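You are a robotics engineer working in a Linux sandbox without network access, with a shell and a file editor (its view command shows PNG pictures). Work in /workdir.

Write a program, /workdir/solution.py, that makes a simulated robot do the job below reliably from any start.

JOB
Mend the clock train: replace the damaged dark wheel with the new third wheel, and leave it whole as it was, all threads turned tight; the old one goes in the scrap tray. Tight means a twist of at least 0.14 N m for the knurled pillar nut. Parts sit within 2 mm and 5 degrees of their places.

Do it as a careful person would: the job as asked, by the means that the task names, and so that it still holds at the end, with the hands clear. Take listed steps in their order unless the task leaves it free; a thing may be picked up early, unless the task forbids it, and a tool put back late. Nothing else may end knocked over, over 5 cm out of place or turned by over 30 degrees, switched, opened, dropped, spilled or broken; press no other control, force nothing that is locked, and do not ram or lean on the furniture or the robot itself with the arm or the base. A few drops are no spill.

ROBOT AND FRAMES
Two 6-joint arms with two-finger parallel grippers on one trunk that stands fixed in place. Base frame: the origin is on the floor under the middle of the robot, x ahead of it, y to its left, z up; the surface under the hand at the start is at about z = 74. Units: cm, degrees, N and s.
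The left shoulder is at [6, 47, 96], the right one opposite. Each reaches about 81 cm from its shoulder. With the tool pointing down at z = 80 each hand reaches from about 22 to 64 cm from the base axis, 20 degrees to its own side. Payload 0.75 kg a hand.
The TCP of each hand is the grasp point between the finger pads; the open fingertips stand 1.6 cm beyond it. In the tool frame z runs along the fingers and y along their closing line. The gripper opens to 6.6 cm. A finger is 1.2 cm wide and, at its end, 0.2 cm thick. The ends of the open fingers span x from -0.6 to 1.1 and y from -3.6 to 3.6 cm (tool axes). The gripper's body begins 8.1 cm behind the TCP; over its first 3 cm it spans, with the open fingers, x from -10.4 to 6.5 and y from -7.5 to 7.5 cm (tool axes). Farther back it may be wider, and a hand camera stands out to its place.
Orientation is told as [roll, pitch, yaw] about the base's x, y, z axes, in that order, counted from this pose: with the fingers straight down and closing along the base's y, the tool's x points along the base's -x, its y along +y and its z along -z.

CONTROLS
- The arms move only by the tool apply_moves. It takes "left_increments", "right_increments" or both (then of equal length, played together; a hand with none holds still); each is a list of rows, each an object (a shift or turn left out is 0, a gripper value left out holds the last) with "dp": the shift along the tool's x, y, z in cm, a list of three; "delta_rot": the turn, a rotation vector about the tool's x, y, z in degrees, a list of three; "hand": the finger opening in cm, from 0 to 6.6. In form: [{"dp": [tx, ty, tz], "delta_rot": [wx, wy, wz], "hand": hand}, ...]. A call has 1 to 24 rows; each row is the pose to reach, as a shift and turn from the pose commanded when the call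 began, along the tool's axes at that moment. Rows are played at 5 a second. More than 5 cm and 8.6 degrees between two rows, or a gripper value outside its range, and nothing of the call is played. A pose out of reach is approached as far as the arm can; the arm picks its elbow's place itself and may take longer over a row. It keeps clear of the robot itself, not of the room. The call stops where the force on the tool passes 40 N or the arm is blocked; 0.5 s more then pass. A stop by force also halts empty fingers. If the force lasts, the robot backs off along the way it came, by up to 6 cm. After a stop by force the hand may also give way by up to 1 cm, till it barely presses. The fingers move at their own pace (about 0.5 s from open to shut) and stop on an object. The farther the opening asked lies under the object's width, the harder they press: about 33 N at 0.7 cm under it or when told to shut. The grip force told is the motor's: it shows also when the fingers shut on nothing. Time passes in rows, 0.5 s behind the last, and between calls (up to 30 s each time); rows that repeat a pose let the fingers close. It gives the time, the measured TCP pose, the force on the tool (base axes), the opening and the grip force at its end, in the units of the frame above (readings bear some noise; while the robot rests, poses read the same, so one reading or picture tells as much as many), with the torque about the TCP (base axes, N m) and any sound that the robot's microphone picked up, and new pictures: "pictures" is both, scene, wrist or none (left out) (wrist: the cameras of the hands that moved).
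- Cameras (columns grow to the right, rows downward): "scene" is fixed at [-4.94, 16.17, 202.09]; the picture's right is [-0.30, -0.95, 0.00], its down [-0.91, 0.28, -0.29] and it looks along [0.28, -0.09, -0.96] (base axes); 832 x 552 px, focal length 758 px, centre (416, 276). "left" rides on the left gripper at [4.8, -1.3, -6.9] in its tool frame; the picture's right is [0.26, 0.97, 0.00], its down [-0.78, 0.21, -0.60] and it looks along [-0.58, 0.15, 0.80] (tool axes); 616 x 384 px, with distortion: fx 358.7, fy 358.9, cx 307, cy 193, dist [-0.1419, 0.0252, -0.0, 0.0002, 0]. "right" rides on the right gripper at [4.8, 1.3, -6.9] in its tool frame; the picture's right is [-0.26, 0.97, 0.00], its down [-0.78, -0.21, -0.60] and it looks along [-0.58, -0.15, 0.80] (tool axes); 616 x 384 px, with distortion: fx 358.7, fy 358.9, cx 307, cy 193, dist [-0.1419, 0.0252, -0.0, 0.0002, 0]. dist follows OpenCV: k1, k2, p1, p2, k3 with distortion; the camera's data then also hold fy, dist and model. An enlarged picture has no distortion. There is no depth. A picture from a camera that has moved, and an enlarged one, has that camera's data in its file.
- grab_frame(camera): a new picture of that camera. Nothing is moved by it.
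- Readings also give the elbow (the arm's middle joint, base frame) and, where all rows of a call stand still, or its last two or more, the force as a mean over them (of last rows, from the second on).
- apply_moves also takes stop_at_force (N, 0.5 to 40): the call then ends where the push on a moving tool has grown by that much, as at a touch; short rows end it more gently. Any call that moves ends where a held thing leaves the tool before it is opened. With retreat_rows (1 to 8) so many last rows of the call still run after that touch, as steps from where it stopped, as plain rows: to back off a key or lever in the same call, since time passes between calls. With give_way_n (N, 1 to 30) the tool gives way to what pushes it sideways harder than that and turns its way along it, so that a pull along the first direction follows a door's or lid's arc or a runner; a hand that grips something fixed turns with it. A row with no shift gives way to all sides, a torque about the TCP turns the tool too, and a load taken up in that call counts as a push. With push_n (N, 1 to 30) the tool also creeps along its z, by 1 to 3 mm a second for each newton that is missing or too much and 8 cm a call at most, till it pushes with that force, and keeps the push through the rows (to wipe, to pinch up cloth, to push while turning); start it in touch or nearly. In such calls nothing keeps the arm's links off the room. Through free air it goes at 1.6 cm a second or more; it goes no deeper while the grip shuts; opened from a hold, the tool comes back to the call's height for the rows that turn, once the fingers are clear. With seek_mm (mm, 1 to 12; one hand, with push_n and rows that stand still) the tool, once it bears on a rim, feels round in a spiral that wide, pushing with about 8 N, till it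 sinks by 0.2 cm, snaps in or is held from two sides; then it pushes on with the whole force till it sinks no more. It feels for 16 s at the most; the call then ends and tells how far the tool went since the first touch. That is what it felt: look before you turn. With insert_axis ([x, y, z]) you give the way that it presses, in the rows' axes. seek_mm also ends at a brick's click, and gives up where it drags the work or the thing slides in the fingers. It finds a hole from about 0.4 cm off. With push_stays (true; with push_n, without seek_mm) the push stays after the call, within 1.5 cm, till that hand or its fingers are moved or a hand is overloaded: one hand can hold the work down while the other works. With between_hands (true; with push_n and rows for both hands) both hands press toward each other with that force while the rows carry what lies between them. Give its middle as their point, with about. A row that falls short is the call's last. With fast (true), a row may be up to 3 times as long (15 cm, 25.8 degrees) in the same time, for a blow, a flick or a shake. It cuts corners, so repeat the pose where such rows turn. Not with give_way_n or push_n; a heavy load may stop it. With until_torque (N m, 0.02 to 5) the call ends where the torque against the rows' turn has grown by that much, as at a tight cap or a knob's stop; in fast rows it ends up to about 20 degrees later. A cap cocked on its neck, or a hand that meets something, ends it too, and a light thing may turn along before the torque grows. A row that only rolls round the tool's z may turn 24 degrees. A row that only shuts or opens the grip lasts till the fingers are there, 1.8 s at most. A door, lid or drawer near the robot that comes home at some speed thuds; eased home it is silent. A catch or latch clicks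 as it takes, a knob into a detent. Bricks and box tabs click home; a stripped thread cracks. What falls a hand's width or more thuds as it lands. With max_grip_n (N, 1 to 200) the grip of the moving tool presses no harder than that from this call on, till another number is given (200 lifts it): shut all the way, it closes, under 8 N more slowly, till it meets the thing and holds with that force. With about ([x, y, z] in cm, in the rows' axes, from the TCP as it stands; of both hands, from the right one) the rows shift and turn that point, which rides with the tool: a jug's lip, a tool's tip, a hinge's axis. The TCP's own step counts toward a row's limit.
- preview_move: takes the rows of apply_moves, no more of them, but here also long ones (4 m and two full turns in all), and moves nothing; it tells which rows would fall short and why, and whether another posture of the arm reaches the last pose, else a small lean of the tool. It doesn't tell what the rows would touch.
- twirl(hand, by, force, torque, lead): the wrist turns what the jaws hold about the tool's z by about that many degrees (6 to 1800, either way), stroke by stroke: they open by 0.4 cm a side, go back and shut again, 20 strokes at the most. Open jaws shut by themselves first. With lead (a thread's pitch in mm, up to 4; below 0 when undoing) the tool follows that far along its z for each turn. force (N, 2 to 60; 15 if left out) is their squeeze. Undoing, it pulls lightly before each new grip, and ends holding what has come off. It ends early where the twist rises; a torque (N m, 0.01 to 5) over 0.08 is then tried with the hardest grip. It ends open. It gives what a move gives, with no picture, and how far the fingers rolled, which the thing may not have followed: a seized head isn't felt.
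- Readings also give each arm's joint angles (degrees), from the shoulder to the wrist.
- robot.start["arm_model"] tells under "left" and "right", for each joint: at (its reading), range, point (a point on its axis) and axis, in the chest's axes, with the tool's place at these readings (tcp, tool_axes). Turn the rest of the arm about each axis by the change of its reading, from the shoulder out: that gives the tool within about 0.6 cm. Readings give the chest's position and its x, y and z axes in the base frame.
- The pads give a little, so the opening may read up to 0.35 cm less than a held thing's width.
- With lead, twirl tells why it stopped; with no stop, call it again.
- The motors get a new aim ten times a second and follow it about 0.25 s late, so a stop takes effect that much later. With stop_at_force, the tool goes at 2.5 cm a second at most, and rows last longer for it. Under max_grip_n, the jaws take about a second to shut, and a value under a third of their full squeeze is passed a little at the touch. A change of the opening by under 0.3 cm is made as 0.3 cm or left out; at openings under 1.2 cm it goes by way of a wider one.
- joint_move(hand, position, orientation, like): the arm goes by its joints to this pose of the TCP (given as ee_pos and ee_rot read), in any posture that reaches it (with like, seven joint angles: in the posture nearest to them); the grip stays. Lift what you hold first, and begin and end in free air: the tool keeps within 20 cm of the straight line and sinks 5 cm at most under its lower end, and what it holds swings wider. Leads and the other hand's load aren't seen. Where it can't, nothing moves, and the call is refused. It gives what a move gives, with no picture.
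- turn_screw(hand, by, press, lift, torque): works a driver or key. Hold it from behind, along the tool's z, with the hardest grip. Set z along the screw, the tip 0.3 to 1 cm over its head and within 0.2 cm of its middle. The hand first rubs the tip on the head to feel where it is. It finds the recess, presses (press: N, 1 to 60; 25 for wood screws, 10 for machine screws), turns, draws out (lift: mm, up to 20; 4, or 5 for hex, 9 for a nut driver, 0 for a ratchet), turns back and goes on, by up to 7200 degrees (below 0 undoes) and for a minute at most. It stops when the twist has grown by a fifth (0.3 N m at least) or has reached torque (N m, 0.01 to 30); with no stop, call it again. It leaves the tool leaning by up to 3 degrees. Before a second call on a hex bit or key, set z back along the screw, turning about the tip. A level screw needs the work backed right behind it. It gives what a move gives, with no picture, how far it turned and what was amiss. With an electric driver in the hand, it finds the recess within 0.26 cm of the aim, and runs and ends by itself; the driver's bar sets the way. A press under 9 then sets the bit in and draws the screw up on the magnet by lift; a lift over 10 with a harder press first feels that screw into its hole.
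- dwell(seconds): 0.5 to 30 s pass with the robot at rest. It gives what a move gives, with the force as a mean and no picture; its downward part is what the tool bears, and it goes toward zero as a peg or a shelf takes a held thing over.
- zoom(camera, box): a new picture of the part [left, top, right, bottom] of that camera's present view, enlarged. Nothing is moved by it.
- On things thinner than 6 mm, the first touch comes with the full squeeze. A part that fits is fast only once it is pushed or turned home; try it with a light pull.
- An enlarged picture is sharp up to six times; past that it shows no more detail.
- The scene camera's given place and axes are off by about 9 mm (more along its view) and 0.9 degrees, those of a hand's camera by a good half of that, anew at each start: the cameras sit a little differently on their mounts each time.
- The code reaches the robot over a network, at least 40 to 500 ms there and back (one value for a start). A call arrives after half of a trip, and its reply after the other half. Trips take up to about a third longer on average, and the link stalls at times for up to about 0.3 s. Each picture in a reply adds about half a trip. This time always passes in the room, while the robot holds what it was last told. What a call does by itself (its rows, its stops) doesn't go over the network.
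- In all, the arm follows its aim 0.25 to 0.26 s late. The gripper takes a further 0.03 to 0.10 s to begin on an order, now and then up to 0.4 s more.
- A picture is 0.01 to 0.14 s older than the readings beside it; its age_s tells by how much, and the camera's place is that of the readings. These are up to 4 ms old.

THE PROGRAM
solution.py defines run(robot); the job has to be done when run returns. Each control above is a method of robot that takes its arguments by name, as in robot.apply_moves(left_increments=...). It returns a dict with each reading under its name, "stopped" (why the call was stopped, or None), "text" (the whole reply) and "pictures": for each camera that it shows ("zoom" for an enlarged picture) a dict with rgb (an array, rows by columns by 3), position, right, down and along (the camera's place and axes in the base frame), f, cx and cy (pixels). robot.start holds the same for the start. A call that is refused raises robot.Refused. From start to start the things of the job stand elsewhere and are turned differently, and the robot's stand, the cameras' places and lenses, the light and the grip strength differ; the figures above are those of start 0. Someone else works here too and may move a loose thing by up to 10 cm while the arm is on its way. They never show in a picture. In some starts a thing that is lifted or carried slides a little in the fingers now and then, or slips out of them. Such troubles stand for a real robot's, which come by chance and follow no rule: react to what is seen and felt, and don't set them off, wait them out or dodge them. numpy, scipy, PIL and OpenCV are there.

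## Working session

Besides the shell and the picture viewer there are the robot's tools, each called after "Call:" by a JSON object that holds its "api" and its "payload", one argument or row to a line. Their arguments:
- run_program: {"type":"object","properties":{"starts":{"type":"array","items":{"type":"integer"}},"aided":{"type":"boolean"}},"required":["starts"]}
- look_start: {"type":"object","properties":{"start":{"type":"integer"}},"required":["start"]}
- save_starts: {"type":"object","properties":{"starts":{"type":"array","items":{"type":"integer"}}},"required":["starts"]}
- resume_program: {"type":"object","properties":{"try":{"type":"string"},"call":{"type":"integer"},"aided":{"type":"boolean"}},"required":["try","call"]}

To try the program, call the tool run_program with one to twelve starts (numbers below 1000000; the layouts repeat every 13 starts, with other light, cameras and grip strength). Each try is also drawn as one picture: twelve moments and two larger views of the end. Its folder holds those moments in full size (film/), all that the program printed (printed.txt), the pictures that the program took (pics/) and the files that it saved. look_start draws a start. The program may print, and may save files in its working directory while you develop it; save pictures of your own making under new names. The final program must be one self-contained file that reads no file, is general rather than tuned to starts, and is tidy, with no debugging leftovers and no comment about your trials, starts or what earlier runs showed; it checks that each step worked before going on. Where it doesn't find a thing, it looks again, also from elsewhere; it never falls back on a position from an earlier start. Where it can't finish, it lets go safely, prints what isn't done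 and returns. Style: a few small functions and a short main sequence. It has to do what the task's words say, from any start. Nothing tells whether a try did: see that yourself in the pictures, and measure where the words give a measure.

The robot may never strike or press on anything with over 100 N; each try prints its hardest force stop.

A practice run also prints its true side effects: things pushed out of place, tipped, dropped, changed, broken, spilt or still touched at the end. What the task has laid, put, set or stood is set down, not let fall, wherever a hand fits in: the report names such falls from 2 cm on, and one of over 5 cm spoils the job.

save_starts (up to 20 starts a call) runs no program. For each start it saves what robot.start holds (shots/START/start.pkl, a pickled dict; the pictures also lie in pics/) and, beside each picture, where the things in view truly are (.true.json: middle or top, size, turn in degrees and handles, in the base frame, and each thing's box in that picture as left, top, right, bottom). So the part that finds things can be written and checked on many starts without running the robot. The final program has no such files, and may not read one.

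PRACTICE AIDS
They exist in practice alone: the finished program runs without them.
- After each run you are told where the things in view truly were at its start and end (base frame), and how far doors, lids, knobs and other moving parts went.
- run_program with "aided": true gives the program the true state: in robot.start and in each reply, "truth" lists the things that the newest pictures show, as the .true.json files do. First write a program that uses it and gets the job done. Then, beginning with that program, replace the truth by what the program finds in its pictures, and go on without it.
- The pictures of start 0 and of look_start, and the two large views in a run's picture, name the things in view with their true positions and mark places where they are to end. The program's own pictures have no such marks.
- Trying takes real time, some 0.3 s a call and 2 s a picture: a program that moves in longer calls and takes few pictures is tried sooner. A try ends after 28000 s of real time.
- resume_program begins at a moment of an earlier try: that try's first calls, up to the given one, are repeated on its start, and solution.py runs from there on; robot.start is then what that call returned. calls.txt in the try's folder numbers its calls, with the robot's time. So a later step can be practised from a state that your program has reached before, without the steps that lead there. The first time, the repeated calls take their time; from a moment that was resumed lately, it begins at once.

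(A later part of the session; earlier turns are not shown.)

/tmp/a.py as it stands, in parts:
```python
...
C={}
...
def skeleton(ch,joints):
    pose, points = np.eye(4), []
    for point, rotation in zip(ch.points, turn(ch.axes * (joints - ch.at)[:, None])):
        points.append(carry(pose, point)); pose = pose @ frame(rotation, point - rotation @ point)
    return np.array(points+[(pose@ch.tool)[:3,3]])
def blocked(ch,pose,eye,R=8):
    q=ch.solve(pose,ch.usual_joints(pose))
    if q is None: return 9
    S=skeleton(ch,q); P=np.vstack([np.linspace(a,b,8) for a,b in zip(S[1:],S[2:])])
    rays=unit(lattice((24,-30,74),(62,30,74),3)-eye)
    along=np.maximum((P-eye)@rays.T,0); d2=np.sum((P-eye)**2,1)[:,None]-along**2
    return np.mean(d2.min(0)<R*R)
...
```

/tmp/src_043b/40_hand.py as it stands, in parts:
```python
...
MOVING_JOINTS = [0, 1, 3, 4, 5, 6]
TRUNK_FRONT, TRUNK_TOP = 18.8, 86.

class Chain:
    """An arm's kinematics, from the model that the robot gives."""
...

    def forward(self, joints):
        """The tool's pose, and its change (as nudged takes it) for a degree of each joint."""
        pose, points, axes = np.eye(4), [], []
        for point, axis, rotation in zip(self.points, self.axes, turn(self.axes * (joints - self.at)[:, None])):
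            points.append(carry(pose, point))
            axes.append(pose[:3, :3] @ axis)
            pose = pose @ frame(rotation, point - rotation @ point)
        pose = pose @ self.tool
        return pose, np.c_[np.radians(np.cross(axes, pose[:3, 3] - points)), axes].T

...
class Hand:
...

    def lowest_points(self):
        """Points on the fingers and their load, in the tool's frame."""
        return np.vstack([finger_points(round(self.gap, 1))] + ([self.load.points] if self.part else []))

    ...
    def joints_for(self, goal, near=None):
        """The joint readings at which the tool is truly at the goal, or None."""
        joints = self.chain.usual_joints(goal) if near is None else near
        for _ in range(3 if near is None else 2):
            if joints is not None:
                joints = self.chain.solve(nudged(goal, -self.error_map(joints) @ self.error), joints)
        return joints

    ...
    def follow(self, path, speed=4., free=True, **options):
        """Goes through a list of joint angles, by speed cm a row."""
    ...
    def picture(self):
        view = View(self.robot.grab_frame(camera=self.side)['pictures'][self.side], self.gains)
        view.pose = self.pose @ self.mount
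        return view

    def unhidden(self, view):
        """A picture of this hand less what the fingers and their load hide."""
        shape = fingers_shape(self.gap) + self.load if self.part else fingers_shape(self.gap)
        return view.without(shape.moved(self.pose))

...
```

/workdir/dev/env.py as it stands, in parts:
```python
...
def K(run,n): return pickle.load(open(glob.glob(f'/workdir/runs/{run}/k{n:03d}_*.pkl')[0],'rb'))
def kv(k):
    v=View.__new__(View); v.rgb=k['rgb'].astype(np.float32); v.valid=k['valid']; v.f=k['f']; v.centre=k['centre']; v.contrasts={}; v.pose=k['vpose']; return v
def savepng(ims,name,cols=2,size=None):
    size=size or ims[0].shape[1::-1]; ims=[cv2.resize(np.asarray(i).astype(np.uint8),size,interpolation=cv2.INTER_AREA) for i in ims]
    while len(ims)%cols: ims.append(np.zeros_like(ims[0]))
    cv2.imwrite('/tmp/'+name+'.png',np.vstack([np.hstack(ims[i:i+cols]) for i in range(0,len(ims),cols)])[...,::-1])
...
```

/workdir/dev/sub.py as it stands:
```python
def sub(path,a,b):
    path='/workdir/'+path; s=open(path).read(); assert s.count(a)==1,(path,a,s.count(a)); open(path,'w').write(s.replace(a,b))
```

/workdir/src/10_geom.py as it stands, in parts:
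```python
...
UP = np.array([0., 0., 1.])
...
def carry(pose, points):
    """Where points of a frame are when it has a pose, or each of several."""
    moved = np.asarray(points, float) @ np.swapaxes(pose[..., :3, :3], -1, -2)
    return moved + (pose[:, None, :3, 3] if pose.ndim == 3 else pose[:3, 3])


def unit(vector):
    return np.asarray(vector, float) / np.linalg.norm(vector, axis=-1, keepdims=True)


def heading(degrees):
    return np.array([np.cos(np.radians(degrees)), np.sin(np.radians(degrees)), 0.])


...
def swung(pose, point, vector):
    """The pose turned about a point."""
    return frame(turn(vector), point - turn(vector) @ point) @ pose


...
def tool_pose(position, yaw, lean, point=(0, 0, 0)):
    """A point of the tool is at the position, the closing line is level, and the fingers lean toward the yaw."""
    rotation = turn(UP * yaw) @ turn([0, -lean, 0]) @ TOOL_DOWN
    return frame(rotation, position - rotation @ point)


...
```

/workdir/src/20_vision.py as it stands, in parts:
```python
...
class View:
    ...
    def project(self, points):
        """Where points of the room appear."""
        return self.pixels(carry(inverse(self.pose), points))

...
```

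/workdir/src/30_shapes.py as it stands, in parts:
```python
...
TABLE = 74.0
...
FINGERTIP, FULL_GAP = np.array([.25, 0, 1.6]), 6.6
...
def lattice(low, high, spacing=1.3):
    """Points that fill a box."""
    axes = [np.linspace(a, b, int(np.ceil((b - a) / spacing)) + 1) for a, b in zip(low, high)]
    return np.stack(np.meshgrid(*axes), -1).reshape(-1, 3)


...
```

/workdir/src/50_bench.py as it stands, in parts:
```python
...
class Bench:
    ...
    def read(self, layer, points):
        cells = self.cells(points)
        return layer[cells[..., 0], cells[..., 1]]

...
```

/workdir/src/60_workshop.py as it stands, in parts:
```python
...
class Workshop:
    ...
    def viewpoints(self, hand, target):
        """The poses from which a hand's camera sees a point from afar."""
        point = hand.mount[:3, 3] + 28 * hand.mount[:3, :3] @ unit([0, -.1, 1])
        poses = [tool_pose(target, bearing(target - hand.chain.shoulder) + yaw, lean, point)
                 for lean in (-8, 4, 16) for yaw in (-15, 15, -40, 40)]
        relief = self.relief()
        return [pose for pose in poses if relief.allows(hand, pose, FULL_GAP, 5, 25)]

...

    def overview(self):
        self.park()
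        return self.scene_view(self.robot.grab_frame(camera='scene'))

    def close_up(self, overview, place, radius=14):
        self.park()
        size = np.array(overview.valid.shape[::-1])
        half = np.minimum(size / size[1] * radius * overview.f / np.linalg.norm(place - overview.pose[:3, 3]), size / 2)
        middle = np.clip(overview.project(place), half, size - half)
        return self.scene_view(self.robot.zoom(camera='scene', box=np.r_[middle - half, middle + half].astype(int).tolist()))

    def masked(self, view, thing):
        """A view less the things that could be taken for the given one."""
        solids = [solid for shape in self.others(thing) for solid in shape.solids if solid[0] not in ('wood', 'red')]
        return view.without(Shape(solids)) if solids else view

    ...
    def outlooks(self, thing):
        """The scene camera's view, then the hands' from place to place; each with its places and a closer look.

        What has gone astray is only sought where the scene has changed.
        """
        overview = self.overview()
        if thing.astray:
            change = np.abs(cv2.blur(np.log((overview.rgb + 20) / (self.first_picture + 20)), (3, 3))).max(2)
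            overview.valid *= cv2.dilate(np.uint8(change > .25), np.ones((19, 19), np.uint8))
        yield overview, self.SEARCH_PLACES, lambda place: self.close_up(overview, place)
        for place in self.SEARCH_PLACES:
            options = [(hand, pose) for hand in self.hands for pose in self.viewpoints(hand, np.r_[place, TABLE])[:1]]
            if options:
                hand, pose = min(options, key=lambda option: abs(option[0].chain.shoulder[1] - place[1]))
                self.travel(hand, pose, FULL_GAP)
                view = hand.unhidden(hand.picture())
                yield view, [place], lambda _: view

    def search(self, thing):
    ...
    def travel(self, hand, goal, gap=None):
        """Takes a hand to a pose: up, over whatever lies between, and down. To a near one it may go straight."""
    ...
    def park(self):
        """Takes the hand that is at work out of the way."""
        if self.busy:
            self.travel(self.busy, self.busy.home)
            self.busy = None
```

```bash
cd /workdir && cat >> /tmp/a.py <<'E'
print('----')
for s,side,sg in ((141,'right',-1),(518,'right',-1),(25,'left',1),(43,'left',1),(54,'left',1),(6,'right',-1)):
    ch=Chain(st,side); eye=C[s]
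    for R in (6.5,8):
        print(s,R,*['%d/%d:%.2f'%(a,r,blocked(ch,tool_pose(ch.shoulder+r*heading(sg*a)+UP*13,sg*a,0),eye,R)) for r in (38,46) for a in (-65,-50,-35,0,25,50,75)])
E
python3 /tmp/a.py | sed -n '/----/,$p'; cat src/80_steps.py
```

```text
----
141 6.5 -65/38:0.09 -50/38:0.36 -35/38:0.58 0/38:1.00 25/38:0.98 50/38:0.31 75/38:0.00 -65/46:0.11 -50/46:0.40 -35/46:0.68 0/46:0.70 25/46:0.25 50/46:0.00 75/46:0.00
141 8 -65/38:0.17 -50/38:0.47 -35/38:0.70 0/38:1.00 25/38:1.00 50/38:0.68 75/38:0.04 -65/46:0.19 -50/46:0.52 -35/46:0.78 0/46:0.86 25/46:0.40 50/46:0.00 75/46:0.00
518 6.5 -65/38:0.00 -50/38:0.09 -35/38:0.19 0/38:0.55 25/38:0.98 50/38:1.00 75/38:1.00 -65/46:0.04 -50/46:0.19 -35/46:0.41 0/46:0.92 25/46:0.93 50/46:0.75 75/46:0.00
518 8 -65/38:0.04 -50/38:0.24 -35/38:0.38 0/38:0.72 25/38:1.00 50/38:1.00 75/38:1.00 -65/46:0.11 -50/46:0.30 -35/46:0.55 0/46:0.98 25/46:1.00 50/46:1.00 75/46:0.11
25 6.5 -65/38:0.55 -50/38:0.46 -35/38:0.35 0/38:0.17 25/38:0.05 50/38:0.01 75/38:0.00 -65/46:0.50 -50/46:0.43 -35/46:0.33 0/46:0.11 25/46:0.00 50/46:0.00 75/46:0.00
25 8 -65/38:0.65 -50/38:0.55 -35/38:0.43 0/38:0.22 25/38:0.09 50/38:0.02 75/38:0.00 -65/46:0.60 -50/46:0.53 -35/46:0.40 0/46:0.15 25/46:0.00 50/46:0.00 75/46:0.00
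43 6.5 -65/38:0.00 -50/38:0.00 -35/38:0.11 0/38:0.15 25/38:0.68 50/38:1.00 75/38:0.00 -65/46:0.00 -50/46:0.00 -35/46:0.02 0/46:0.25 25/46:0.89 50/46:1.00 75/46:0.00
43 8 -65/38:0.00 -50/38:0.03 -35/38:0.18 0/38:0.28 25/38:0.85 50/38:1.00 75/38:0.00 -65/46:0.00 -50/46:0.00 -35/46:0.06 0/46:0.40 25/46:0.99 50/46:1.00 75/46:0.00
54 6.5 -65/38:0.00 -50/38:0.00 -35/38:0.00 0/38:0.12 25/38:0.00 50/38:0.00 75/38:0.00 -65/46:0.00 -50/46:0.00 -35/46:0.11 0/46:0.59 25/46:0.00 50/46:0.00 75/46:0.00
54 8 -65/38:0.00 -50/38:0.00 -35/38:0.04 0/38:0.17 25/38:0.00 50/38:0.00 75/38:0.00 -65/46:0.00 -50/46:0.00 -35/46:0.16 0/46:0.71 25/46:0.00 50/46:0.00 75/46:0.00
6 6.5 -65/38:0.00 -50/38:0.00 -35/38:0.00 0/38:0.00 25/38:0.00 50/38:1.00 75/38:0.00 -65/46:0.00 -50/46:0.00 -35/46:0.00 0/46:0.00 25/46:0.00 50/46:0.00 75/46:0.00
6 8 -65/38:0.00 -50/38:0.00 -35/38:0.00 0/38:0.00 25/38:0.00 50/38:1.00 75/38:0.00 -65/46:0.00 -50/46:0.00 -35/46:0.00 0/46:0.00 25/46:0.00 50/46:0.00 75/46:0.00


# ---------------------------------------------------------------- taking and laying down

def find_near(shop, hand, part, hover):
    """The pose of a loose part as a hand sees it from behind its pose over it, else from around that; or None."""
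    place, gap, relief = part.middle(part.pose), part.opening + 2.5, shop.relief(part)
    back = shifted(hover, hover[:3, 2] * [-1, -1, 0] * part.step_back)
    around = [swung(hover @ frame(position=(ahead, 0, -3)), place, UP * yaw) for ahead, yaw in ((0, 25), (0, -25), (3, 0))]
    for pose in [back if relief.allows(hand, back, gap) else hover] + [pose for pose in around if relief.allows(hand, pose, gap)]:
        shop.travel(hand, pose, gap)
        seen = shop.spot(hand.unhidden(shop.look(hand)), part, place, 4)
        if seen is not None:
            return seen
    return None


def approach(shop, hand, part, grasp):
    """Brings the open fingers over a part and looks; gives the grasp as it then is, or None to plan anew."""
    planned = part.pose @ grasp
    hover = shifted(planned, UP * HOVER)
    if part.fitted or part.lodged:
        shop.come_over(hand, part, hover, part.opening)
        shop.look(hand)
        return grasp
    seen = find_near(shop, hand, part, hover)
    part.pose = shop.search(part) if seen is None else seen
    grasp = min((spun(spin) @ grasp for spin in part.spins), key=lambda g: np.abs(difference(part.pose @ g, planned)).sum())
    miss = difference(part.pose @ grasp, planned)
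    near = seen is not None and np.linalg.norm(miss[:3]) < 3 and np.linalg.norm(miss[3:]) < 20
    return grasp if near and shop.relief(part, -.25).workable(hand, part.pose @ grasp, part, HOVER) else None


def close_on(hand, part, grasp):
    """Lowers the fingers round a part and shuts them; tells whether they have it."""
    goal = shifted(part.pose @ grasp, -UP * part.dig * part.fitted)
    hand.line(shifted(goal, UP * 2.5), speed=2, gap=part.opening)
    hand.line(goal, speed=1, free=False)
    hand.settle(goal, across=.12, height=.1, tries=3)
    if part.dig and not part.fitted:
        hand.line(shifted(goal, -UP * part.dig), speed=.2, free=False)
    hand.grip(0)
    if not -.32 < hand.gap - part.width < (.55 if part.lodged else .18):
        hand.grip(part.opening)
        hand.line(shifted(goal, UP * HOVER))
        if part.lodged:
            raise Failed(f'the fingers missed the {part.name}')
        return False
    hand.seize(part, grasp)
    return True


def take(shop, hand, part, grasp):
    """Lifts a part just clear of its place; tells whether the hand has it."""
    grasp = approach(shop, hand, part, grasp)
    if grasp is None or not close_on(hand, part, grasp):
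        return False
    if part.fitted and isinstance(part, Nut):
        unscrew(shop, hand, part)
    else:
        hand.line(shifted(hand.pose, UP * 1.5), speed=.5)
    if part.fitted and isinstance(part, Wheel):
        shop.lift(hand, part.lift - 1.5)
    part.fitted = part.lodged = False
    return True


def sink(hand, goal, heights, push=3.):
    """Goes down toward a pose, height by height, till the tool bears on something; tells whether it did."""
    hand.line(shifted(goal, UP * heights[0]), speed=1, free=False)
    unloaded = hand.force[2]
    for height in heights[1:]:
        hand.line(shifted(goal, UP * height), speed=.3, free=False)
        if hand.force[2] - unloaded > push:
            return True
    return False


def let_go(shop, hand, part, pose, *gaps):
    """Opens the fingers, gap by gap, so that a part that starts to roll comes to rest between them; then lifts them."""
    part.pose, hand.part = pose, None
    hand.relax()
    for gap in gaps:
        hand.play([hand.aim] * 4, gap)
    shop.lift(hand, HOVER)


def place_is_free(shop, view, part, pose):
    """Whether a view shows the tray, or bare mat, where a part is to lie."""
    place, tray = part.middle(pose), shop.tray
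    if tray.holds(place):
        return refine(shop.masked(view, tray), tray.shape, tray.pose, tray.pose, [.3] * 3 + [1] * 3).support > .75
    return view.share(carry(spun(bearing(pose[:3, 0]), (*place[:2], TABLE)), part.footprint), 'mat') > .85


def lay(shop, hand, holds):
    """Sets the held part down on the mat, for one of the holds to take it again; without any, in the tray."""
    part = hand.part
    for last_try in (False, False, True):
        pose, grasp = last_move(shop, hand, holds)
        shop.travel(hand, shifted(pose @ grasp, UP * HOVER))
        if place_is_free(shop, hand.unhidden(shop.look(hand)), part, pose) or last_try:
            break
        shop.review([shop.tray] + shop.loose_parts())
    sink(hand, pose @ grasp, np.r_[.7, .15:-.9:-.25])
    let_go(shop, hand, part, shop.grounded(part, pose, UP), part.width + .6, max(part.opening, 3))
    seen = shop.spot(hand.unhidden(shop.look(hand)), part, part.middle(part.pose), 4)
    part.pose = part.pose if seen is None else seen


def drag(shop, part, hand, touch, way):
    """Draws a part along the table, with the shut fingertips on its top."""
    seen = find_near(shop, hand, part, shifted(touch, UP * HOVER))
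    if seen is not None:
        part.pose, touch = seen, shifted(touch, (part.middle(seen) - part.middle(part.pose)) * [1, 1, 0])
    shop.travel(hand, shifted(touch, UP * HOVER), 0)
    hand.line(shifted(touch, UP * 1.5), speed=1.5)
    hand.settle(shifted(touch, UP * 1.2), across=.12)
    if sink(hand, touch, np.r_[1.2:-1.3:-.25], 4):
        pressing = hand.aim - hand.lag.mean(0)
        path = hand.straight(hand.pose_at(pressing), shifted(hand.pose_at(pressing), way), pressing) or []
        hand.follow([pressing] + path, speed=.4, free=False)
    part.pose = shifted(part.pose, carry(hand.pose - touch, FINGERTIP) * [1, 1, 0])
    shop.lift(hand, HOVER)
    shop.review([part])


def make_room(shop, part):
    """Draws a part that lies too tight to be gripped into the open, or else moves the nearest nut out of its way."""
    move = None if isinstance(part, Wheel) else drag_move(shop, part)
    if move:
        return drag(shop, part, *move)
    outline = carry(part.pose, part.footprint)
    nuts = [(np.linalg.norm(outline - nut.middle(nut.pose), axis=1).min(), nut) for nut in shop.loose_parts()
            if isinstance(nut, Nut) and not isinstance(part, Nut)]
    distance, nut = min(nuts, key=lambda each: each[0], default=(np.inf, None))
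    if distance > 6:
        raise Failed(f'the {part.name} lies out of reach')
    return bring(shop, nut, fitting_holds(shop, nut))


def straighten(shop, wheel):
    """Takes a wheel that leans in its hole by the top, and sets it upright."""
    holds = [(0, hand, lean, 5.1) for hand in shop.hands for lean in (0, 15, 30)]
    hold, grasp = next(grasps(shop.relief(wheel), wheel, wheel.pose, holds, wheel.spins), (None, None))
    if hold and close_on(hold[1], wheel, approach(shop, hold[1], wheel, grasp)):
        hold[1].line(wheel.seat @ inverse(hold[1].hold), speed=.3, free=False)
        let_go(shop, hold[1], wheel, wheel.seat, wheel.opening)


def check_train(shop):
    """While the bridge is off, looks at the wheels in the movement and straightens those that were knocked askew."""
    fitted = [part for part in shop.parts if part.fitted]
    for _ in range(5) if all(isinstance(part, Wheel) for part in fitted) else ():
        view = shop.close_up(shop.overview(), carry(shop.movement.pose, UP * BRIDGE_SEAT))
        wheel, pose = min(((wheel, wheel.standing_pose([view])[0]) for wheel in fitted), key=lambda each: each[1][2, 2])
        if angle(pose[:3, 2], UP) < 3.5:
            return
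        wheel.pose = pose
        straighten(shop, wheel)
        wheel.pose = wheel.seat


def bring(shop, part, next_holds):
    """Lays a part on the mat so that one of the next holds can take it; without any, in the tray."""
    for _ in range(6):
        if part.fitted:
            check_train(shop)
        move = first_move(shop, part, (fitting_holds if part.fitted else all_holds)(shop, part), next_holds)
        if move is None and part.fitted:
            raise Failed(f'there is no place to lay the {part.name}')
        if move is None:
            make_room(shop, part)
        elif take(shop, move[0], part, move[1]):
            hand, grasp, pose = move
            shop.travel(hand, shifted(pose @ grasp, UP * HOVER))
            hand.gauge(shop.look(hand))
            return lay(shop, hand, next_holds)
    raise Failed(f'the {part.name} could not be picked up')


def fetch(shop, part):
    """Takes a loose part in a hold in which it can be fitted, if need be after laying it elsewhere; gives the hand."""
    holds = fitting_holds(shop, part)
    for _ in range(7):
        options = (option for spare in SPARES[1:] for option in grasps(shop.relief(part, spare), part, part.pose, holds, part.spins))
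        hold, grasp = next(options, (None, None))
        if hold is None:
            bring(shop, part, holds)
        elif take(shop, hold[1], part, grasp):
            shop.lift(hold[1], HOVER - 1.5)
            hold[1].gauge(shop.look(hold[1]))
            return hold[1]
    raise Failed(f'the {part.name} could not be picked up')


# ---------------------------------------------------------------- fitting

PECKS = [(0, 0), (0, 0), (.12, 0), (-.12, 0), (0, .12), (0, -.12), (.22, .1), (-.22, -.1), (.22, -.1), (-.22, .1)]


def line_up(shop, hand, seat, across):
    """Brings the held part just over a seat, after a last look; gives the tool's pose with the part on it."""
    part = hand.part
    hand.line(shifted(seat, UP * (part.entry + .7)) @ inverse(hand.hold), speed=1.5)
    hand.gauge(shop.look(hand))
    goal = seat @ inverse(hand.hold)
    hand.settle(shifted(goal, UP * (part.entry + .45)), hand.hold[:3, 3], across, height=.2, twist=part.twist)
    return goal


def peck(shop, hand, seat):
    """Sinks the held part toward a seat; gives how high over the seat it comes to bear."""
    sink(hand, line_up(shop, hand, seat, .05), np.arange(hand.part.entry + .2, -.25, -.22), 4)
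    return (hand.pose @ hand.hold - seat)[2, 3]


def find_holes(shop, hand, seat):
    """Lowers the held wheel or bridge, here and there, till it goes in; tells whether it did.

    The camera tells little of how far off the part is. The first touch beside the hole makes up for that.
    """
    part = hand.part
    ways = np.array([heading(yaw_of(hand.pose) + quarter) for quarter in (0, 90)])
    for count, offset in enumerate(PECKS):
        rise = peck(shop, hand, shifted(seat, offset @ ways))
        if rise < .3:
            return True
        if count == 0 and abs(rise - part.entry) < .35:
            sight_line = hand.pose[:3, :3] @ (hand.hold - hand.mount)[:3, 3]
            seat = shifted(seat, sight_line * (rise - part.entry) / sight_line[2])
        hand.line(shifted(hand.pose, UP * (part.entry + .5 - rise)), speed=.5, free=False)
    return False


def find_stud(shop, hand, seat):
    """Feels the held nut onto its stud; tells whether it seems to sit there. The arm yields outward as it presses."""
    nut, inward = hand.part, unit((hand.chain.shoulder - seat[:3, 3]) * [1, 1, 0])
    goal = line_up(shop, hand, shifted(seat, .15 * inward), .08)
    hand.line(shifted(goal, UP * (nut.entry + .1)), speed=.3, free=False)
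    hand.play([hand.aim] * 2, push_n=5, seek_mm=4, insert_axis=(-hand.reading[2, :3]).tolist())
    miss = (hand.pose @ hand.hold - seat)[:3, 3]
    return np.linalg.norm(miss[:2]) < .55 and -.35 < miss[2] < nut.entry


def insert(shop, hand):
    """Lowers the held part till it is in its hole or on its studs, and keeps hold of it; tells whether it went in."""
    part = hand.part
    goal = next(seat_poses(shop.relief(part, -.25), hand, part, hand.hold), (None, None))[1]
    if goal is None:
        return False
    seat, aside = goal @ hand.hold, part.sidestep * shop.movement.pose[:3, 0]
    shop.come_over(hand, part, shifted(goal, aside + UP * part.lift))
    hand.gauge(shop.look(hand))
    hand.line(shifted(seat, aside + UP * (part.entry + 1.2)) @ inverse(hand.hold), speed=1.5)
    if (find_stud if isinstance(part, Nut) else find_holes)(shop, hand, seat):
        return True
    shop.lift(hand, part.lift - (hand.pose @ hand.hold - seat)[2, 3])
    return False


def fit(shop, part):
    """Fetches a loose part and puts it in its place; a nut is turned tight."""
    if part.lodged:
        bring(shop, part, fitting_holds(shop, part))
    for _ in range(3):
        check_train(shop)
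        hand = fetch(shop, part)
        if insert(shop, hand) and (not isinstance(part, Nut) or screw_on(shop, hand, part)):
            let_go(shop, hand, part, part.seat, part.opening)
            part.fitted = True
            return
        lay(shop, hand, fitting_holds(shop, part))
    raise Failed(f'the {part.name} does not go into its place')


# ---------------------------------------------------------------- threads

class Wrench:
    """A hand that turns a nut on its stud, stroke by stroke."""
    EASY_GRIP = 1.7

    def __init__(self, shop, hand, nut):
        self.shop, self.hand, self.nut, self.misses = shop, hand, nut, 0
        self.lean = min(nut.leans, key=lambda lean: abs(lean - angle(hand.pose[:3, 2], -UP)))
        self.ends = sweep(shop.relief(nut), hand, nut, self.lean)
        hand.part, nut.fitted, nut.undone = None, True, np.clip(nut.undone, 0, nut.TURNS)

    @property
    def spin(self):
        return self.ends[0] + (yaw_of(inverse(self.nut.seat) @ self.hand.pose) - self.ends[0] + 15) % 360 - 15

    def pose(self, spin):
        return self.nut.seated @ self.nut.grasp(spin, self.lean)

    def offset(self):
        """How far the pads are off their place on the nut, in the tool's frame."""
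        return carry(inverse(self.pose(self.spin)) @ self.hand.pose, FINGERTIP) - FINGERTIP

    def grips(self):
        return abs(self.hand.gap - self.nut.width) < .4

    def swing(self, start, by, climb, gap, pace=None, **options):
        """Sets the fingers to a gap, then turns a pose round the stud as it climbs; tells whether it got there."""
        hand, path = self.hand, [self.hand.joints]
        for share in np.linspace(0, 1, int(abs(by) / (pace or (12 if self.lean else 23))) + 2)[1:]:
            pose = shifted(swung(start, self.nut.seat[:3, 3], UP * by * share), UP * climb * share)
            path.append(hand.joints_for(pose, path[-1]))
            if path[-1] is None:
                raise Failed(f'the {self.nut.name} is out of reach')
        aims = hand.aims_along(path, 1.5)
        return hand.play([hand.aim] + aims + aims[-1:], gap, fast=True, **options)

    def set_on(self, spin):
        self.hand.settle(self.pose(spin), across=.2, height=.2, twist=3, tries=4)
        if np.linalg.norm(self.offset()) > .45:
            self.start_over()

    def start_over(self):
        """Lifts the fingers clear of a nut that they have missed, looks, and lowers them round it again."""
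        self.misses += 1
        if self.misses > 2:
            raise Lost(f'the fingers get no hold on the {self.nut.name}')
        hand, spin = self.hand, np.clip(self.spin, *self.ends)
        hand.line(shifted(hand.pose, UP * 2), speed=1, free=False)
        hand.line(shifted(self.pose(spin), UP * 2.2), speed=1, free=False, gap=self.nut.opening)
        self.shop.look(hand)
        hand.line(self.pose(spin), speed=1, free=False)
        self.set_on(spin)

    def go_back(self, spin):
        """Swings the open fingers to a spin."""
        self.swing(self.pose(self.spin), spin - self.spin, 0, self.nut.opening)
        self.set_on(spin)

    def stroke(self, spin, gap=0, press=0., **options):
        """Grips the nut and turns it to a spin, following its thread; tells whether it got there.

        The pads may roll off a nut that resists. They are then set round it again.
        """
        hand, nut, first = self.hand, self.nut, self.spin
        start = shifted(self.pose(first) @ frame(position=self.offset() * [1, 0, 1]), -UP * press)
        done = self.swing(start, spin - first, (spin - first) / 360 * nut.PITCH, gap, **options)
        if not self.grips():
            self.start_over()
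            return False
        self.misses, nut.undone = 0, nut.undone + (self.spin - first) / 360
        hand.feel(FINGERTIP, nut.middle(nut.seated))
        return done

    def comes_off(self):
        """Pulls at the nut, if it is gripped. If that lifts it off its stud, it is in the hand from then on."""
        hand, nut, start = self.hand, self.nut, self.hand.pose
        for pull in (.8, 1.4, 2) if self.grips() else ():
            hand.line(shifted(start, UP * pull), speed=.7, free=False)
            risen = carry(hand.pose - start, FINGERTIP)[2]
            if not self.grips():
                self.start_over()
                return False
            if hand.force[2] < -9:
                break
            if risen > .5:
                nut.fitted, nut.undone, nut.pose = False, nut.TURNS, shifted(nut.seated, UP * risen)
                hand.seize(nut, nut.grasp(self.spin, self.lean))
                return True
        hand.line(start, free=False)
        return False

    def run_down(self):
        """Turns the nut down with an easy grip till it meets the bridge."""
        for _ in range(int(10 * 360 / np.ptp(self.ends))):
            self.go_back(self.ends[1])
            free = self.stroke(self.ends[0], self.EASY_GRIP, until_torque=.1)
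            if self.nut.undone < (-1.5 if free else .5):
                return

    def tighten(self, twist):
        """Turns on slowly with the full grip; tells whether the twist came up so far before the pads slipped."""
        self.go_back(min(self.spin + 40, self.ends[1]))
        return not self.stroke(self.spin - 40, pace=2.5, until_torque=twist) and self.grips()


def unscrew(shop, hand, nut):
    """Undoes the gripped nut till a pull lifts it off its stud, and keeps hold of it."""
    wrench = Wrench(shop, hand, nut)
    hand.feel(FINGERTIP, nut.middle(nut.seated))
    if wrench.ends[1] - wrench.spin > 120:
        wrench.stroke(wrench.spin + 80)
    for _ in range(int(13 * 360 / np.ptp(wrench.ends))):
        wrench.stroke(wrench.ends[1])
        if nut.undone > nut.TURNS - .1 and wrench.comes_off():
            return
        wrench.go_back(wrench.ends[0])
    raise Failed(f'the {nut.name} does not come off')


def screw_on(shop, hand, nut):
    """Turns the nut, which rests on its stud, down and tight. If its thread does not take, it stays in the hand."""
    wrench = Wrench(shop, hand, nut)
    wrench.stroke(min(wrench.spin + 40, wrench.ends[1]), press=.2)
    wrench.stroke(wrench.ends[0], press=.2)
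    if wrench.comes_off():
        return False
    for twist in [np.clip(.009 * hand.squeeze, .17, .24)] + [.15] * 4:
        wrench.run_down()
        if wrench.tighten(twist):
            return True
    print(f'The {nut.name} is turned as far as the pads hold, but its twist is not confirmed.')
    return True
```

```bash
cd /workdir && cp -r src /tmp/src_046 && cat > /tmp/e.py <<'E'
exec(open('dev/sub.py').read())
sub('src/40_hand.py','''    def forward(self, joints):
        """The tool's pose, and its change (as nudged takes it) for a degree of each joint."""
        pose, points, axes = np.eye(4), [], []
''','''    def skeleton(self, joints):
        """The tool's pose, and the places and axes of the joints."""
        pose, points, axes = np.eye(4), [], []
''')
sub('src/40_hand.py','''        pose = pose @ self.tool
        return pose, np.c_[''','''        return pose @ self.tool, points, axes

    def forward(self, joints):
        """The tool's pose, and its change (as nudged takes it) for a degree of each joint."""
        pose, points, axes = self.skeleton(joints)
        return pose, np.c_[''')
sub('src/40_hand.py','''    def lowest_points(self):''','''    def hides(self, pose, eye, points):
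        """The share of some points that the arm hides from an eye, with the tool at a pose."""
        joints = self.chain.skeleton(self.joints_for(pose))[1][1:] + [pose[:3, 3]]
        links = np.vstack(np.linspace(joints[:-1], joints[1:], 8)) - eye
        along = np.maximum(links @ unit(points - eye).T, 0)
        return np.mean(np.min(np.sum(links ** 2, 1)[:, None] - along ** 2, 0) < LINK_RADIUS ** 2)

    def lowest_points(self):''')
sub('src/40_hand.py','TRUNK_FRONT, TRUNK_TOP = 18.8, 86.','TRUNK_FRONT, TRUNK_TOP, LINK_RADIUS = 18.8, 86., 6.5')
sub('src/60_workshop.py','''    def overview(self):
        self.park()
''','''    def clear_view(self):
        """Parks the hands. An arm that would then hide much of the table from the scene camera swings inward."""
        eye, table = self.robot.start['pictures']['scene']['position'], lattice((24, -30, TABLE), (62, 30, TABLE), 3)
        for hand in self.hands:
            poses = [swung(hand.home, hand.chain.shoulder, -UP * yaw * np.sign(hand.home[1, 3])) for yaw in (0, 35, 50, 65)]
            best = np.argmin(np.array([hand.hides(pose, eye, table) for pose in poses]) + [0, .2, .22, .24])
            if best:
                if np.linalg.norm((hand.pose - poses[best])[:3, 3]) > 5:
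                    self.park()
                    self.busy = hand
                    hand.follow([hand.joints_for(poses[best])])
                return
        self.park()

    def overview(self):
        self.clear_view()
''')
sub('src/60_workshop.py','''radius=14):
        self.park()
''','''radius=14):
        self.clear_view()
''')
sub('src/60_workshop.py','''            options = [(hand, pose) for hand in self.hands for pose in self.viewpoints(hand, np.r_[place, TABLE])[:1]]
            if options:
                hand, pose = min(options, key=lambda option: abs(option[0].chain.shoulder[1] - place[1]))
                self.travel(hand, pose, FULL_GAP)
                view = hand.unhidden(hand.picture())
                yield view, [place], lambda _: view
''','''            view = self.hand_view(place)
            if view:
                yield view, [place], lambda near: self.hand_view(near) or view
''')
sub('src/60_workshop.py','''    def masked(self, view, thing):''','''    def hand_view(self, place):
        """A picture of a place on the table from the nearest hand that gets to see it, or None."""
        for hand in sorted(self.hands, key=lambda hand: abs(hand.home[1, 3] - place[1])):
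            for pose in self.viewpoints(hand, np.r_[place[:2], TABLE]):
                self.travel(hand, pose, FULL_GAP)
                return hand.unhidden(hand.picture())
        return None

    def masked(self, view, thing):''')
E
python3 /tmp/e.py
sed -n '/== fit train/,$p' runs/046_start136/log.txt | grep -v "^  rest\|settle\|stay\|^  sight\|stroke" | cut -c1-170 | head -75
```

```text
== fit train bridge t 433.6 02:34
  stands escape wheel 0.5 0.96
  stands new wheel 0.5 0.97
  stands centre wheel 0.5 0.97
  spot k48 train bridge True [30.04  3.37 74.6 ] az -91 tilt 1 sup 0.81 n 200 cpu 0.4
   >> stopped in row 3 (left hand): the held thing left the tool
Trying again: the train bridge slipped out of the fingers.
  spot k49 first pillar nut True [51.07 18.26 74.8 ] az -0 tilt 0 sup 0.75 n 36 cpu 0.1
  spot k50 second pillar nut True [ 49.52 -14.5   74.83] az -1 tilt 0 sup 0.65 n 31 cpu 0.1
  spot k51 damaged wheel True [ 37.5  -18.52  75.78] az -1 tilt 61 sup 0.73 n 92 cpu 0.5
  spot k52 train bridge True [30.62  3.23 73.9 ] az -89 tilt 0 sup 1.00 n 331 cpu 0.5
  stands escape wheel 0.5 0.96
  stands new wheel 0.5 0.97
  stands centre wheel 0.5 0.97
  spot k54 train bridge True [30.43  3.5  74.62] az -89 tilt 1 sup 0.81 n 199 cpu 0.4
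  gauge True [ 0.06  0.01 -0.22 -0.08 -0.85  0.13] at [0.46 0.01 1.53] sup 1.00 n 56 tilt 0.9 err(tool) [-0.22  0.11  0.22] tilt 0
CHECKPOINT held2 call 263 t 486.3
  gauge True [ 0.03 -0.01 -0.05 -0.13  0.32 -0.02] at [0.49 0.   1.48] sup 0.75 n 42 tilt 0.4 err(tool) [ 0.09 -0.01  0.02] tilt 1
  gauge True [ 0.02 -0.01 -0.03 -0.15  0.21 -0.06] at [ 0.51 -0.    1.45] sup 0.42 n 24 tilt 0.1 err(tool) [-0.01 -0.01  0.07] tilt 1
 PECK k58 aim [0. 0. 0.] is [-0.03  0.03  0.06] rise 0.06 err(tool) [-0.03 -0.03  0.06] tilt 1
CHECKPOINT fit2 call 286 t 511.8
== fit second pillar nut t 511.8 02:37
  spot k60 second pillar nut True [ 49.34 -14.66  75.03] az -0 tilt 0 sup 0.94 n 63 cpu 0.0
  gauge True [0.01 0.03 0.01 0.   0.   0.  ] at [0.11 0.03 1.71]  tilt 0.8 err(tool) [-0.14  0.03  0.06] tilt 0
CHECKPOINT held1 call 298 t 531.3
  gauge True [ 0.  0.  0. -0. -0. -0.] at [0.11 0.03 1.71]  tilt 0.5 err(tool) [-0.08 -0.04  0.03] tilt 0
  gauge True [ 0. -0.  0.  0. -0. -0.] at [0.11 0.03 1.71]  tilt 0.5 err(tool) [-0.03 -0.03  0.07] tilt 1
 SEEK from [-0.19  0.05  0.97] F [-3.1 -3.   0.8] lag [ 0.2  -0.46 -1.81]
   >> the right tool went since the first touch: [-0.03, -0.01, -0.04]
   touch [-0.12 -0.03  0.71] end [-0.15 -0.01  0.67] dt 18.6 stopped False F [-2.9 -1.7 -0.1] err(tool) [-0.15  0.02 -0.03] tilt 0
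   pull True ['1.11/-2N']
  spot k66 second pillar nut True [ 49.21 -14.72  75.1 ] az -2 tilt 0 sup 0.92 n 61 cpu 0.0
  spot k68 second pillar nut True [ 49.18 -14.65  75.12] az -0 tilt 0 sup 0.93 n 62 cpu 0.0
  gauge True [ 0.01  0.03  0.01  0.   -0.    0.  ] at [0.28 0.03 1.83]  tilt 0.2 err(tool) [-0.12 -0.04 -0.03] tilt 0
CHECKPOINT held1 call 335 t 598.3
  gauge True [ 0.  0.  0. -0.  0.  0.] at [0.28 0.03 1.83]  tilt 0.3 err(tool) [-0.02 -0.01  0.06] tilt 0
  gauge True [ 0.  0.  0.  0.  0. -0.] at [0.28 0.03 1.83]  tilt 0.3 err(tool) [ 0.02 -0.03  0.13] tilt 0
 SEEK from [-0.27 -0.    0.95] F [-0.7  0.1  0.3] lag [-0.33 -0.67 -0.19]
   >> the right tool went since the first touch: [-0.01, -0.03, -0.05]
   touch [-0.05  0.07  0.56] end [-0.08  0.06  0.51] dt 18.6 stopped False F [-2.1 -0.5 -1.3] err(tool) [-0.1  -0.04 -0.09] tilt 0
   pull True ['0.91/-3N']
  spot k74 second pillar nut True [ 49.   -14.85  75.07] az 1 tilt 0 sup 0.93 n 62 cpu 0.1
  spot k76 second pillar nut True [ 48.97 -14.81  75.07] az 0 tilt 0 sup 0.91 n 61 cpu 0.1
   >> stopped in row 3 (right hand): the held thing left the tool
Trying again: the second pillar nut slipped out of the fingers.
  spot k77 first pillar nut True [51.13 18.22 74.84] az -0 tilt 0 sup 0.62 n 30 cpu 0.1
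  spot k78 damaged wheel True [ 37.49 -18.52  75.78] az -1 tilt 61 sup 0.73 n 91 cpu 0.6
  spot k79 second pillar nut True [ 49.11 -10.59  74.79] az -1 tilt 0 sup 0.62 n 29 cpu 0.1
  spot k81 second pillar nut True [ 48.93 -10.69  74.9 ] az -2 tilt 0 sup 0.89 n 59 cpu 0.1
  gauge True [-0.12  0.07 -0.07 -0.   -0.   -0.  ] at [0.16 0.07 1.93]  tilt 0.1 err(tool) [-0.19 -0.04 -0.12] tilt 180
CHECKPOINT held1 call 390 t 690.1
  gauge True [ 0.01 -0.02 -0.    0.   -0.   -0.  ] at [0.17 0.04 1.93]  tilt 0.4 err(tool) [-0.14  0.01 -0.13] tilt 180
  gauge True [-0.03  0.02 -0.01 -0.    0.   -0.  ] at [0.14 0.06 1.92]  tilt 0.1 err(tool) [-0.14 -0.03 -0.06] tilt 180
 SEEK from [-0.1   0.01  1.1 ] F [-0.1  0.7  1.1] lag [-0.36 -0.49 -0.18]
   >> the right tool went since the first touch: [0.06, 0.09, -0.06]
   touch [-0.23  0.03 -0.04] end [-0.12  0.04 -0.1 ] dt 19.0 stopped False F [-1.8 -2.  -1.5] err(tool) [-0.12 -0.03 -0.1 ] tilt 180
   pull True ['0.98/-2N']
  spot k87 second pillar nut True [ 49.36 -14.58  74.88] az 1 tilt 0 sup 0.86 n 56 cpu 0.1
  spot k89 second pillar nut True [ 49.35 -14.55  74.84] az -3 tilt 0 sup 0.82 n 54 cpu 0.1
  gauge True [-0.    0.07  0.01  0.    0.    0.  ] at [0.27 0.07 1.87]  tilt 0.5 err(tool) [-0.24 -0.04 -0.01] tilt 180
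CHECKPOINT held1 call 423 t 752.0
  gauge True [ 0.  0.  0. -0. -0.  0.] at [0.27 0.07 1.87]  tilt 0.1 err(tool) [-0.17 -0.07  0.03] tilt 180
  gauge True [ 0. -0.  0.  0.  0. -0.] at [0.27 0.07 1.87]  tilt 0.0 err(tool) [-0.21 -0.01  0.04] tilt 180
 SEEK from [-0.27 -0.06  0.93] F [ 0.2 -0.6  5.6] lag [ 0.4  -0.41 -0.62]
   >> the right tool went since the first touch: [-0.08, 0.08, -0.96] | stopped in row 2 (right hand): it sank and bears again, or is held from two sides
   touch [-0.3  -0.03  0.98] end [-0.29  0.08  0.02] dt 5.0 stopped True F [-1.8 -1.6 -0.5] err(tool) [-0.3  -0.05  0.02] tilt 180
   pull True ['0.75/-3N']
  spot k94 scrap tray True [ 37.46 -18.58  73.46] az 89 tilt 1 sup 0.81 n 191 cpu 0.1
  spot k95 first pillar nut True [51.13 18.24 74.81] az -0 tilt 0 sup 0.60 n 29 cpu 0.1
  spot k96 damaged wheel True [ 37.49 -18.51  75.83] az -1 tilt 61 sup 0.68 n 84 cpu 0.5
  spot k99 second pillar nut True [ 49.52 -14.26  74.77] az 1 tilt 0 sup 0.80 n 52 cpu 0.1
  spot k101 second pillar nut True [ 49.47 -14.18  74.85] az 1 tilt 0 sup 0.86 n 56 cpu 0.1
  gauge True [ 0.04  0.06  0.04  0.   -0.   -0.  ] at [0.33 0.06 1.94]  tilt 0.1 err(tool) [-0.22 -0.   -0.  ] tilt 179
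CHECKPOINT held1 call 469 t 817.6
  gauge True [-0. -0.  0.  0. -0.  0.] at [0.33 0.06 1.94]  tilt 0.9 err(tool) [-0.21 -0.06 -0.03] tilt 179
```

```bash
cd /workdir && sed -n '/== fit second/,$p' runs/046_start136/log.txt | grep "stroke\|pull" | cut -c1-170 | head -8; echo; sed -n '/== fit second/,$p' runs/046_start139/log.txt | grep "stroke\|pull\|touch" | cut -c1-170 | head -12;  cat > /tmp/a.py <<'E'
exec(open('/workdir/dev/env.py').read())
d='046_start136'; ims=[]
for n in (50,79,76,81,87,89,99,101):
    k=K(d,n); v=kv(k); c=v.project(carry(k['fitpose'],UP*.7)); s=int(v.f/np.linalg.norm(v.pose[:3,3]-k['fitpose'][:3,3])*4.5)
    ims.append(cv2.resize(cv2.getRectSubPix(k['rgb'],(s,s),tuple(c.tolist())),(300,300),interpolation=cv2.INTER_CUBIC))
savepng(ims,'a',4)
E
python3 /tmp/a.py; grep -n "def nut_shape" -A14 src/30_shapes.py
```

```text
   stroke t 559.8 undone 6.11 J3 65 [ 0.28 -0.05  0.08] [ 0.21  0.07 -0.28] F [-3.1 -3.2 -0.1] Tz -0.04 2.09 33.1 -0.17>-0.07
   stroke t 562.7 undone 5.57 J3 65 [ 0.21  0.07 -0.28] [ 0.24 -0.08 -0.35] F [-0.9 -1.3 -0.5] Tz 0.0 2.09 33.5 0.11>0.08
   pull True ['1.11/-2N']
   stroke t 627.1 undone 6.11 J3 65 [0.06 0.02 0.13] [ 0.06 -0.04 -0.26] F [-3.4 -2.5  0.4] Tz 0.0 2.09 33.8 0.04>0.04
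   stroke t 630.0 undone 5.57 J3 65 [ 0.06 -0.04 -0.26] [ 0.28  0.07 -0.41] F [3.3 2.9 4. ] Tz 0.08 2.09 33.6 -0.12>-0.07
   pull True ['0.91/-3N']
   stroke t 719.8 undone 6.11 J3 65 [ 0.23 -0.03  0.65] [0.17 0.   0.71] F [1.6 1.9 3.2] Tz -0.05 2.03 32.7 0.00>0.00
   stroke t 722.7 undone 5.57 J3 66 [0.17 0.   0.71] [0.13 0.02 0.68] F [0.  0.6 5.1] Tz 0.07 2.03 33.3 -0.04>-0.02

   >> the right tool went since the first touch: [0.11, 0.26, -0.51] | stopped in row 2 (right hand): it sank and bears again, or is held from two sides
   touch [-0.23 -0.06  1.35] end [0.01 0.09 0.84] dt 8.4 stopped True F [-0.2  0.7 -0.7] err(tool) [-0.11  0.01 -0.06] tilt 1
   stroke t 598.0 undone 6.11 J3 92 [-0.12  0.07 -0.29] [-0.24  0.01 -0.23] F [1.4 1.4 2.7] Tz -0.09 2.08 29.0 -0.00>-0.01
   stroke t 600.8 undone 5.57 J3 94 [-0.24  0.01 -0.23] [-0.24 -0.01 -0.2 ] F [ 2.2  2.5 -0.8] Tz 0.06 2.08 28.8 0.00>0.01
   pull True ['1.04/-2N']
   >> the right tool went since the first touch: [0.03, 0.02, -0.07]
   touch [-0.12 -0.    0.65] end [-0.08 -0.    0.58] dt 18.1 stopped False F [0.8 0.  0. ] err(tool) [-0.14  0.03 -0.02] tilt 0
   stroke t 657.0 undone 6.11 J3 92 [ 0.03 -0.04  0.02] [-0.21  0.02  0.07] F [2.5 2.1 2.7] Tz -0.24 2.08 29.3 -0.02>-0.02
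   stroke t 659.8 undone 5.58 J3 94 [-0.21  0.02  0.07] [-0.32 -0.02  0.09] F [0.8 1.1 5.3] Tz 0.08 2.08 28.9 0.01>0.02
   pull False ['0.10/-17N', '0.10/10N']
   stroke t 673.9 undone 4.69 J3 93 [ 0.11  0.04 -0.08] [ 0.11 -0.02 -0.11] F [1.  0.9 4. ] Tz 0.07 2.1 16.8 0.03>0.02
   stroke t 684.7 undone 3.80 J3 93 [0.11 0.05 0.15] [ 0.13 -0.02  0.16] F [1.4 2.  3.8] Tz 0.04 2.06 16.6 0.03>0.02
74:def nut_shape(eye, up):
75-    """Only what faces up counts, since the rest mirrors the table."""
76-    collar, knurl = cylinder(.65, 0, .3), cylinder(1.08, .3, 1.4, sides=48)
77-    if abs(up[2]) > .5:
78-        face, inner, hole = (1.4, 1.2, 1.4) if up[2] > 0 else (.3, .5, 0)
79-        top = [('steel', np.vstack([circle(1.02, face, sides=48), circle(1.05, inner, sides=48)]))]
80-        return Shape(([(None, collar)] + top if up[2] > 0 else top + [(None, collar)]) + [('no steel', circle(.325, hole))])
81-    face = circle(1.05, 1.4 if eye[2] > .85 else .3, sides=48)
82-    return Shape([('steel', knurl), ('no steel', face), (None, face[face[:, :2] @ eye[:2] < 0] * [1.1, 1.1, 1])])
83-
84-
85-def wheel_shape(name, material, eye):
86-    """A wheel as seen from a point: the nearer solids come last."""
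87-    radius, low, high = DISCS[name]
88-    lower = [('arbor', cylinder(.15, 0, .6)), ('arbor', cylinder(.3, .6, low - .9)),
```

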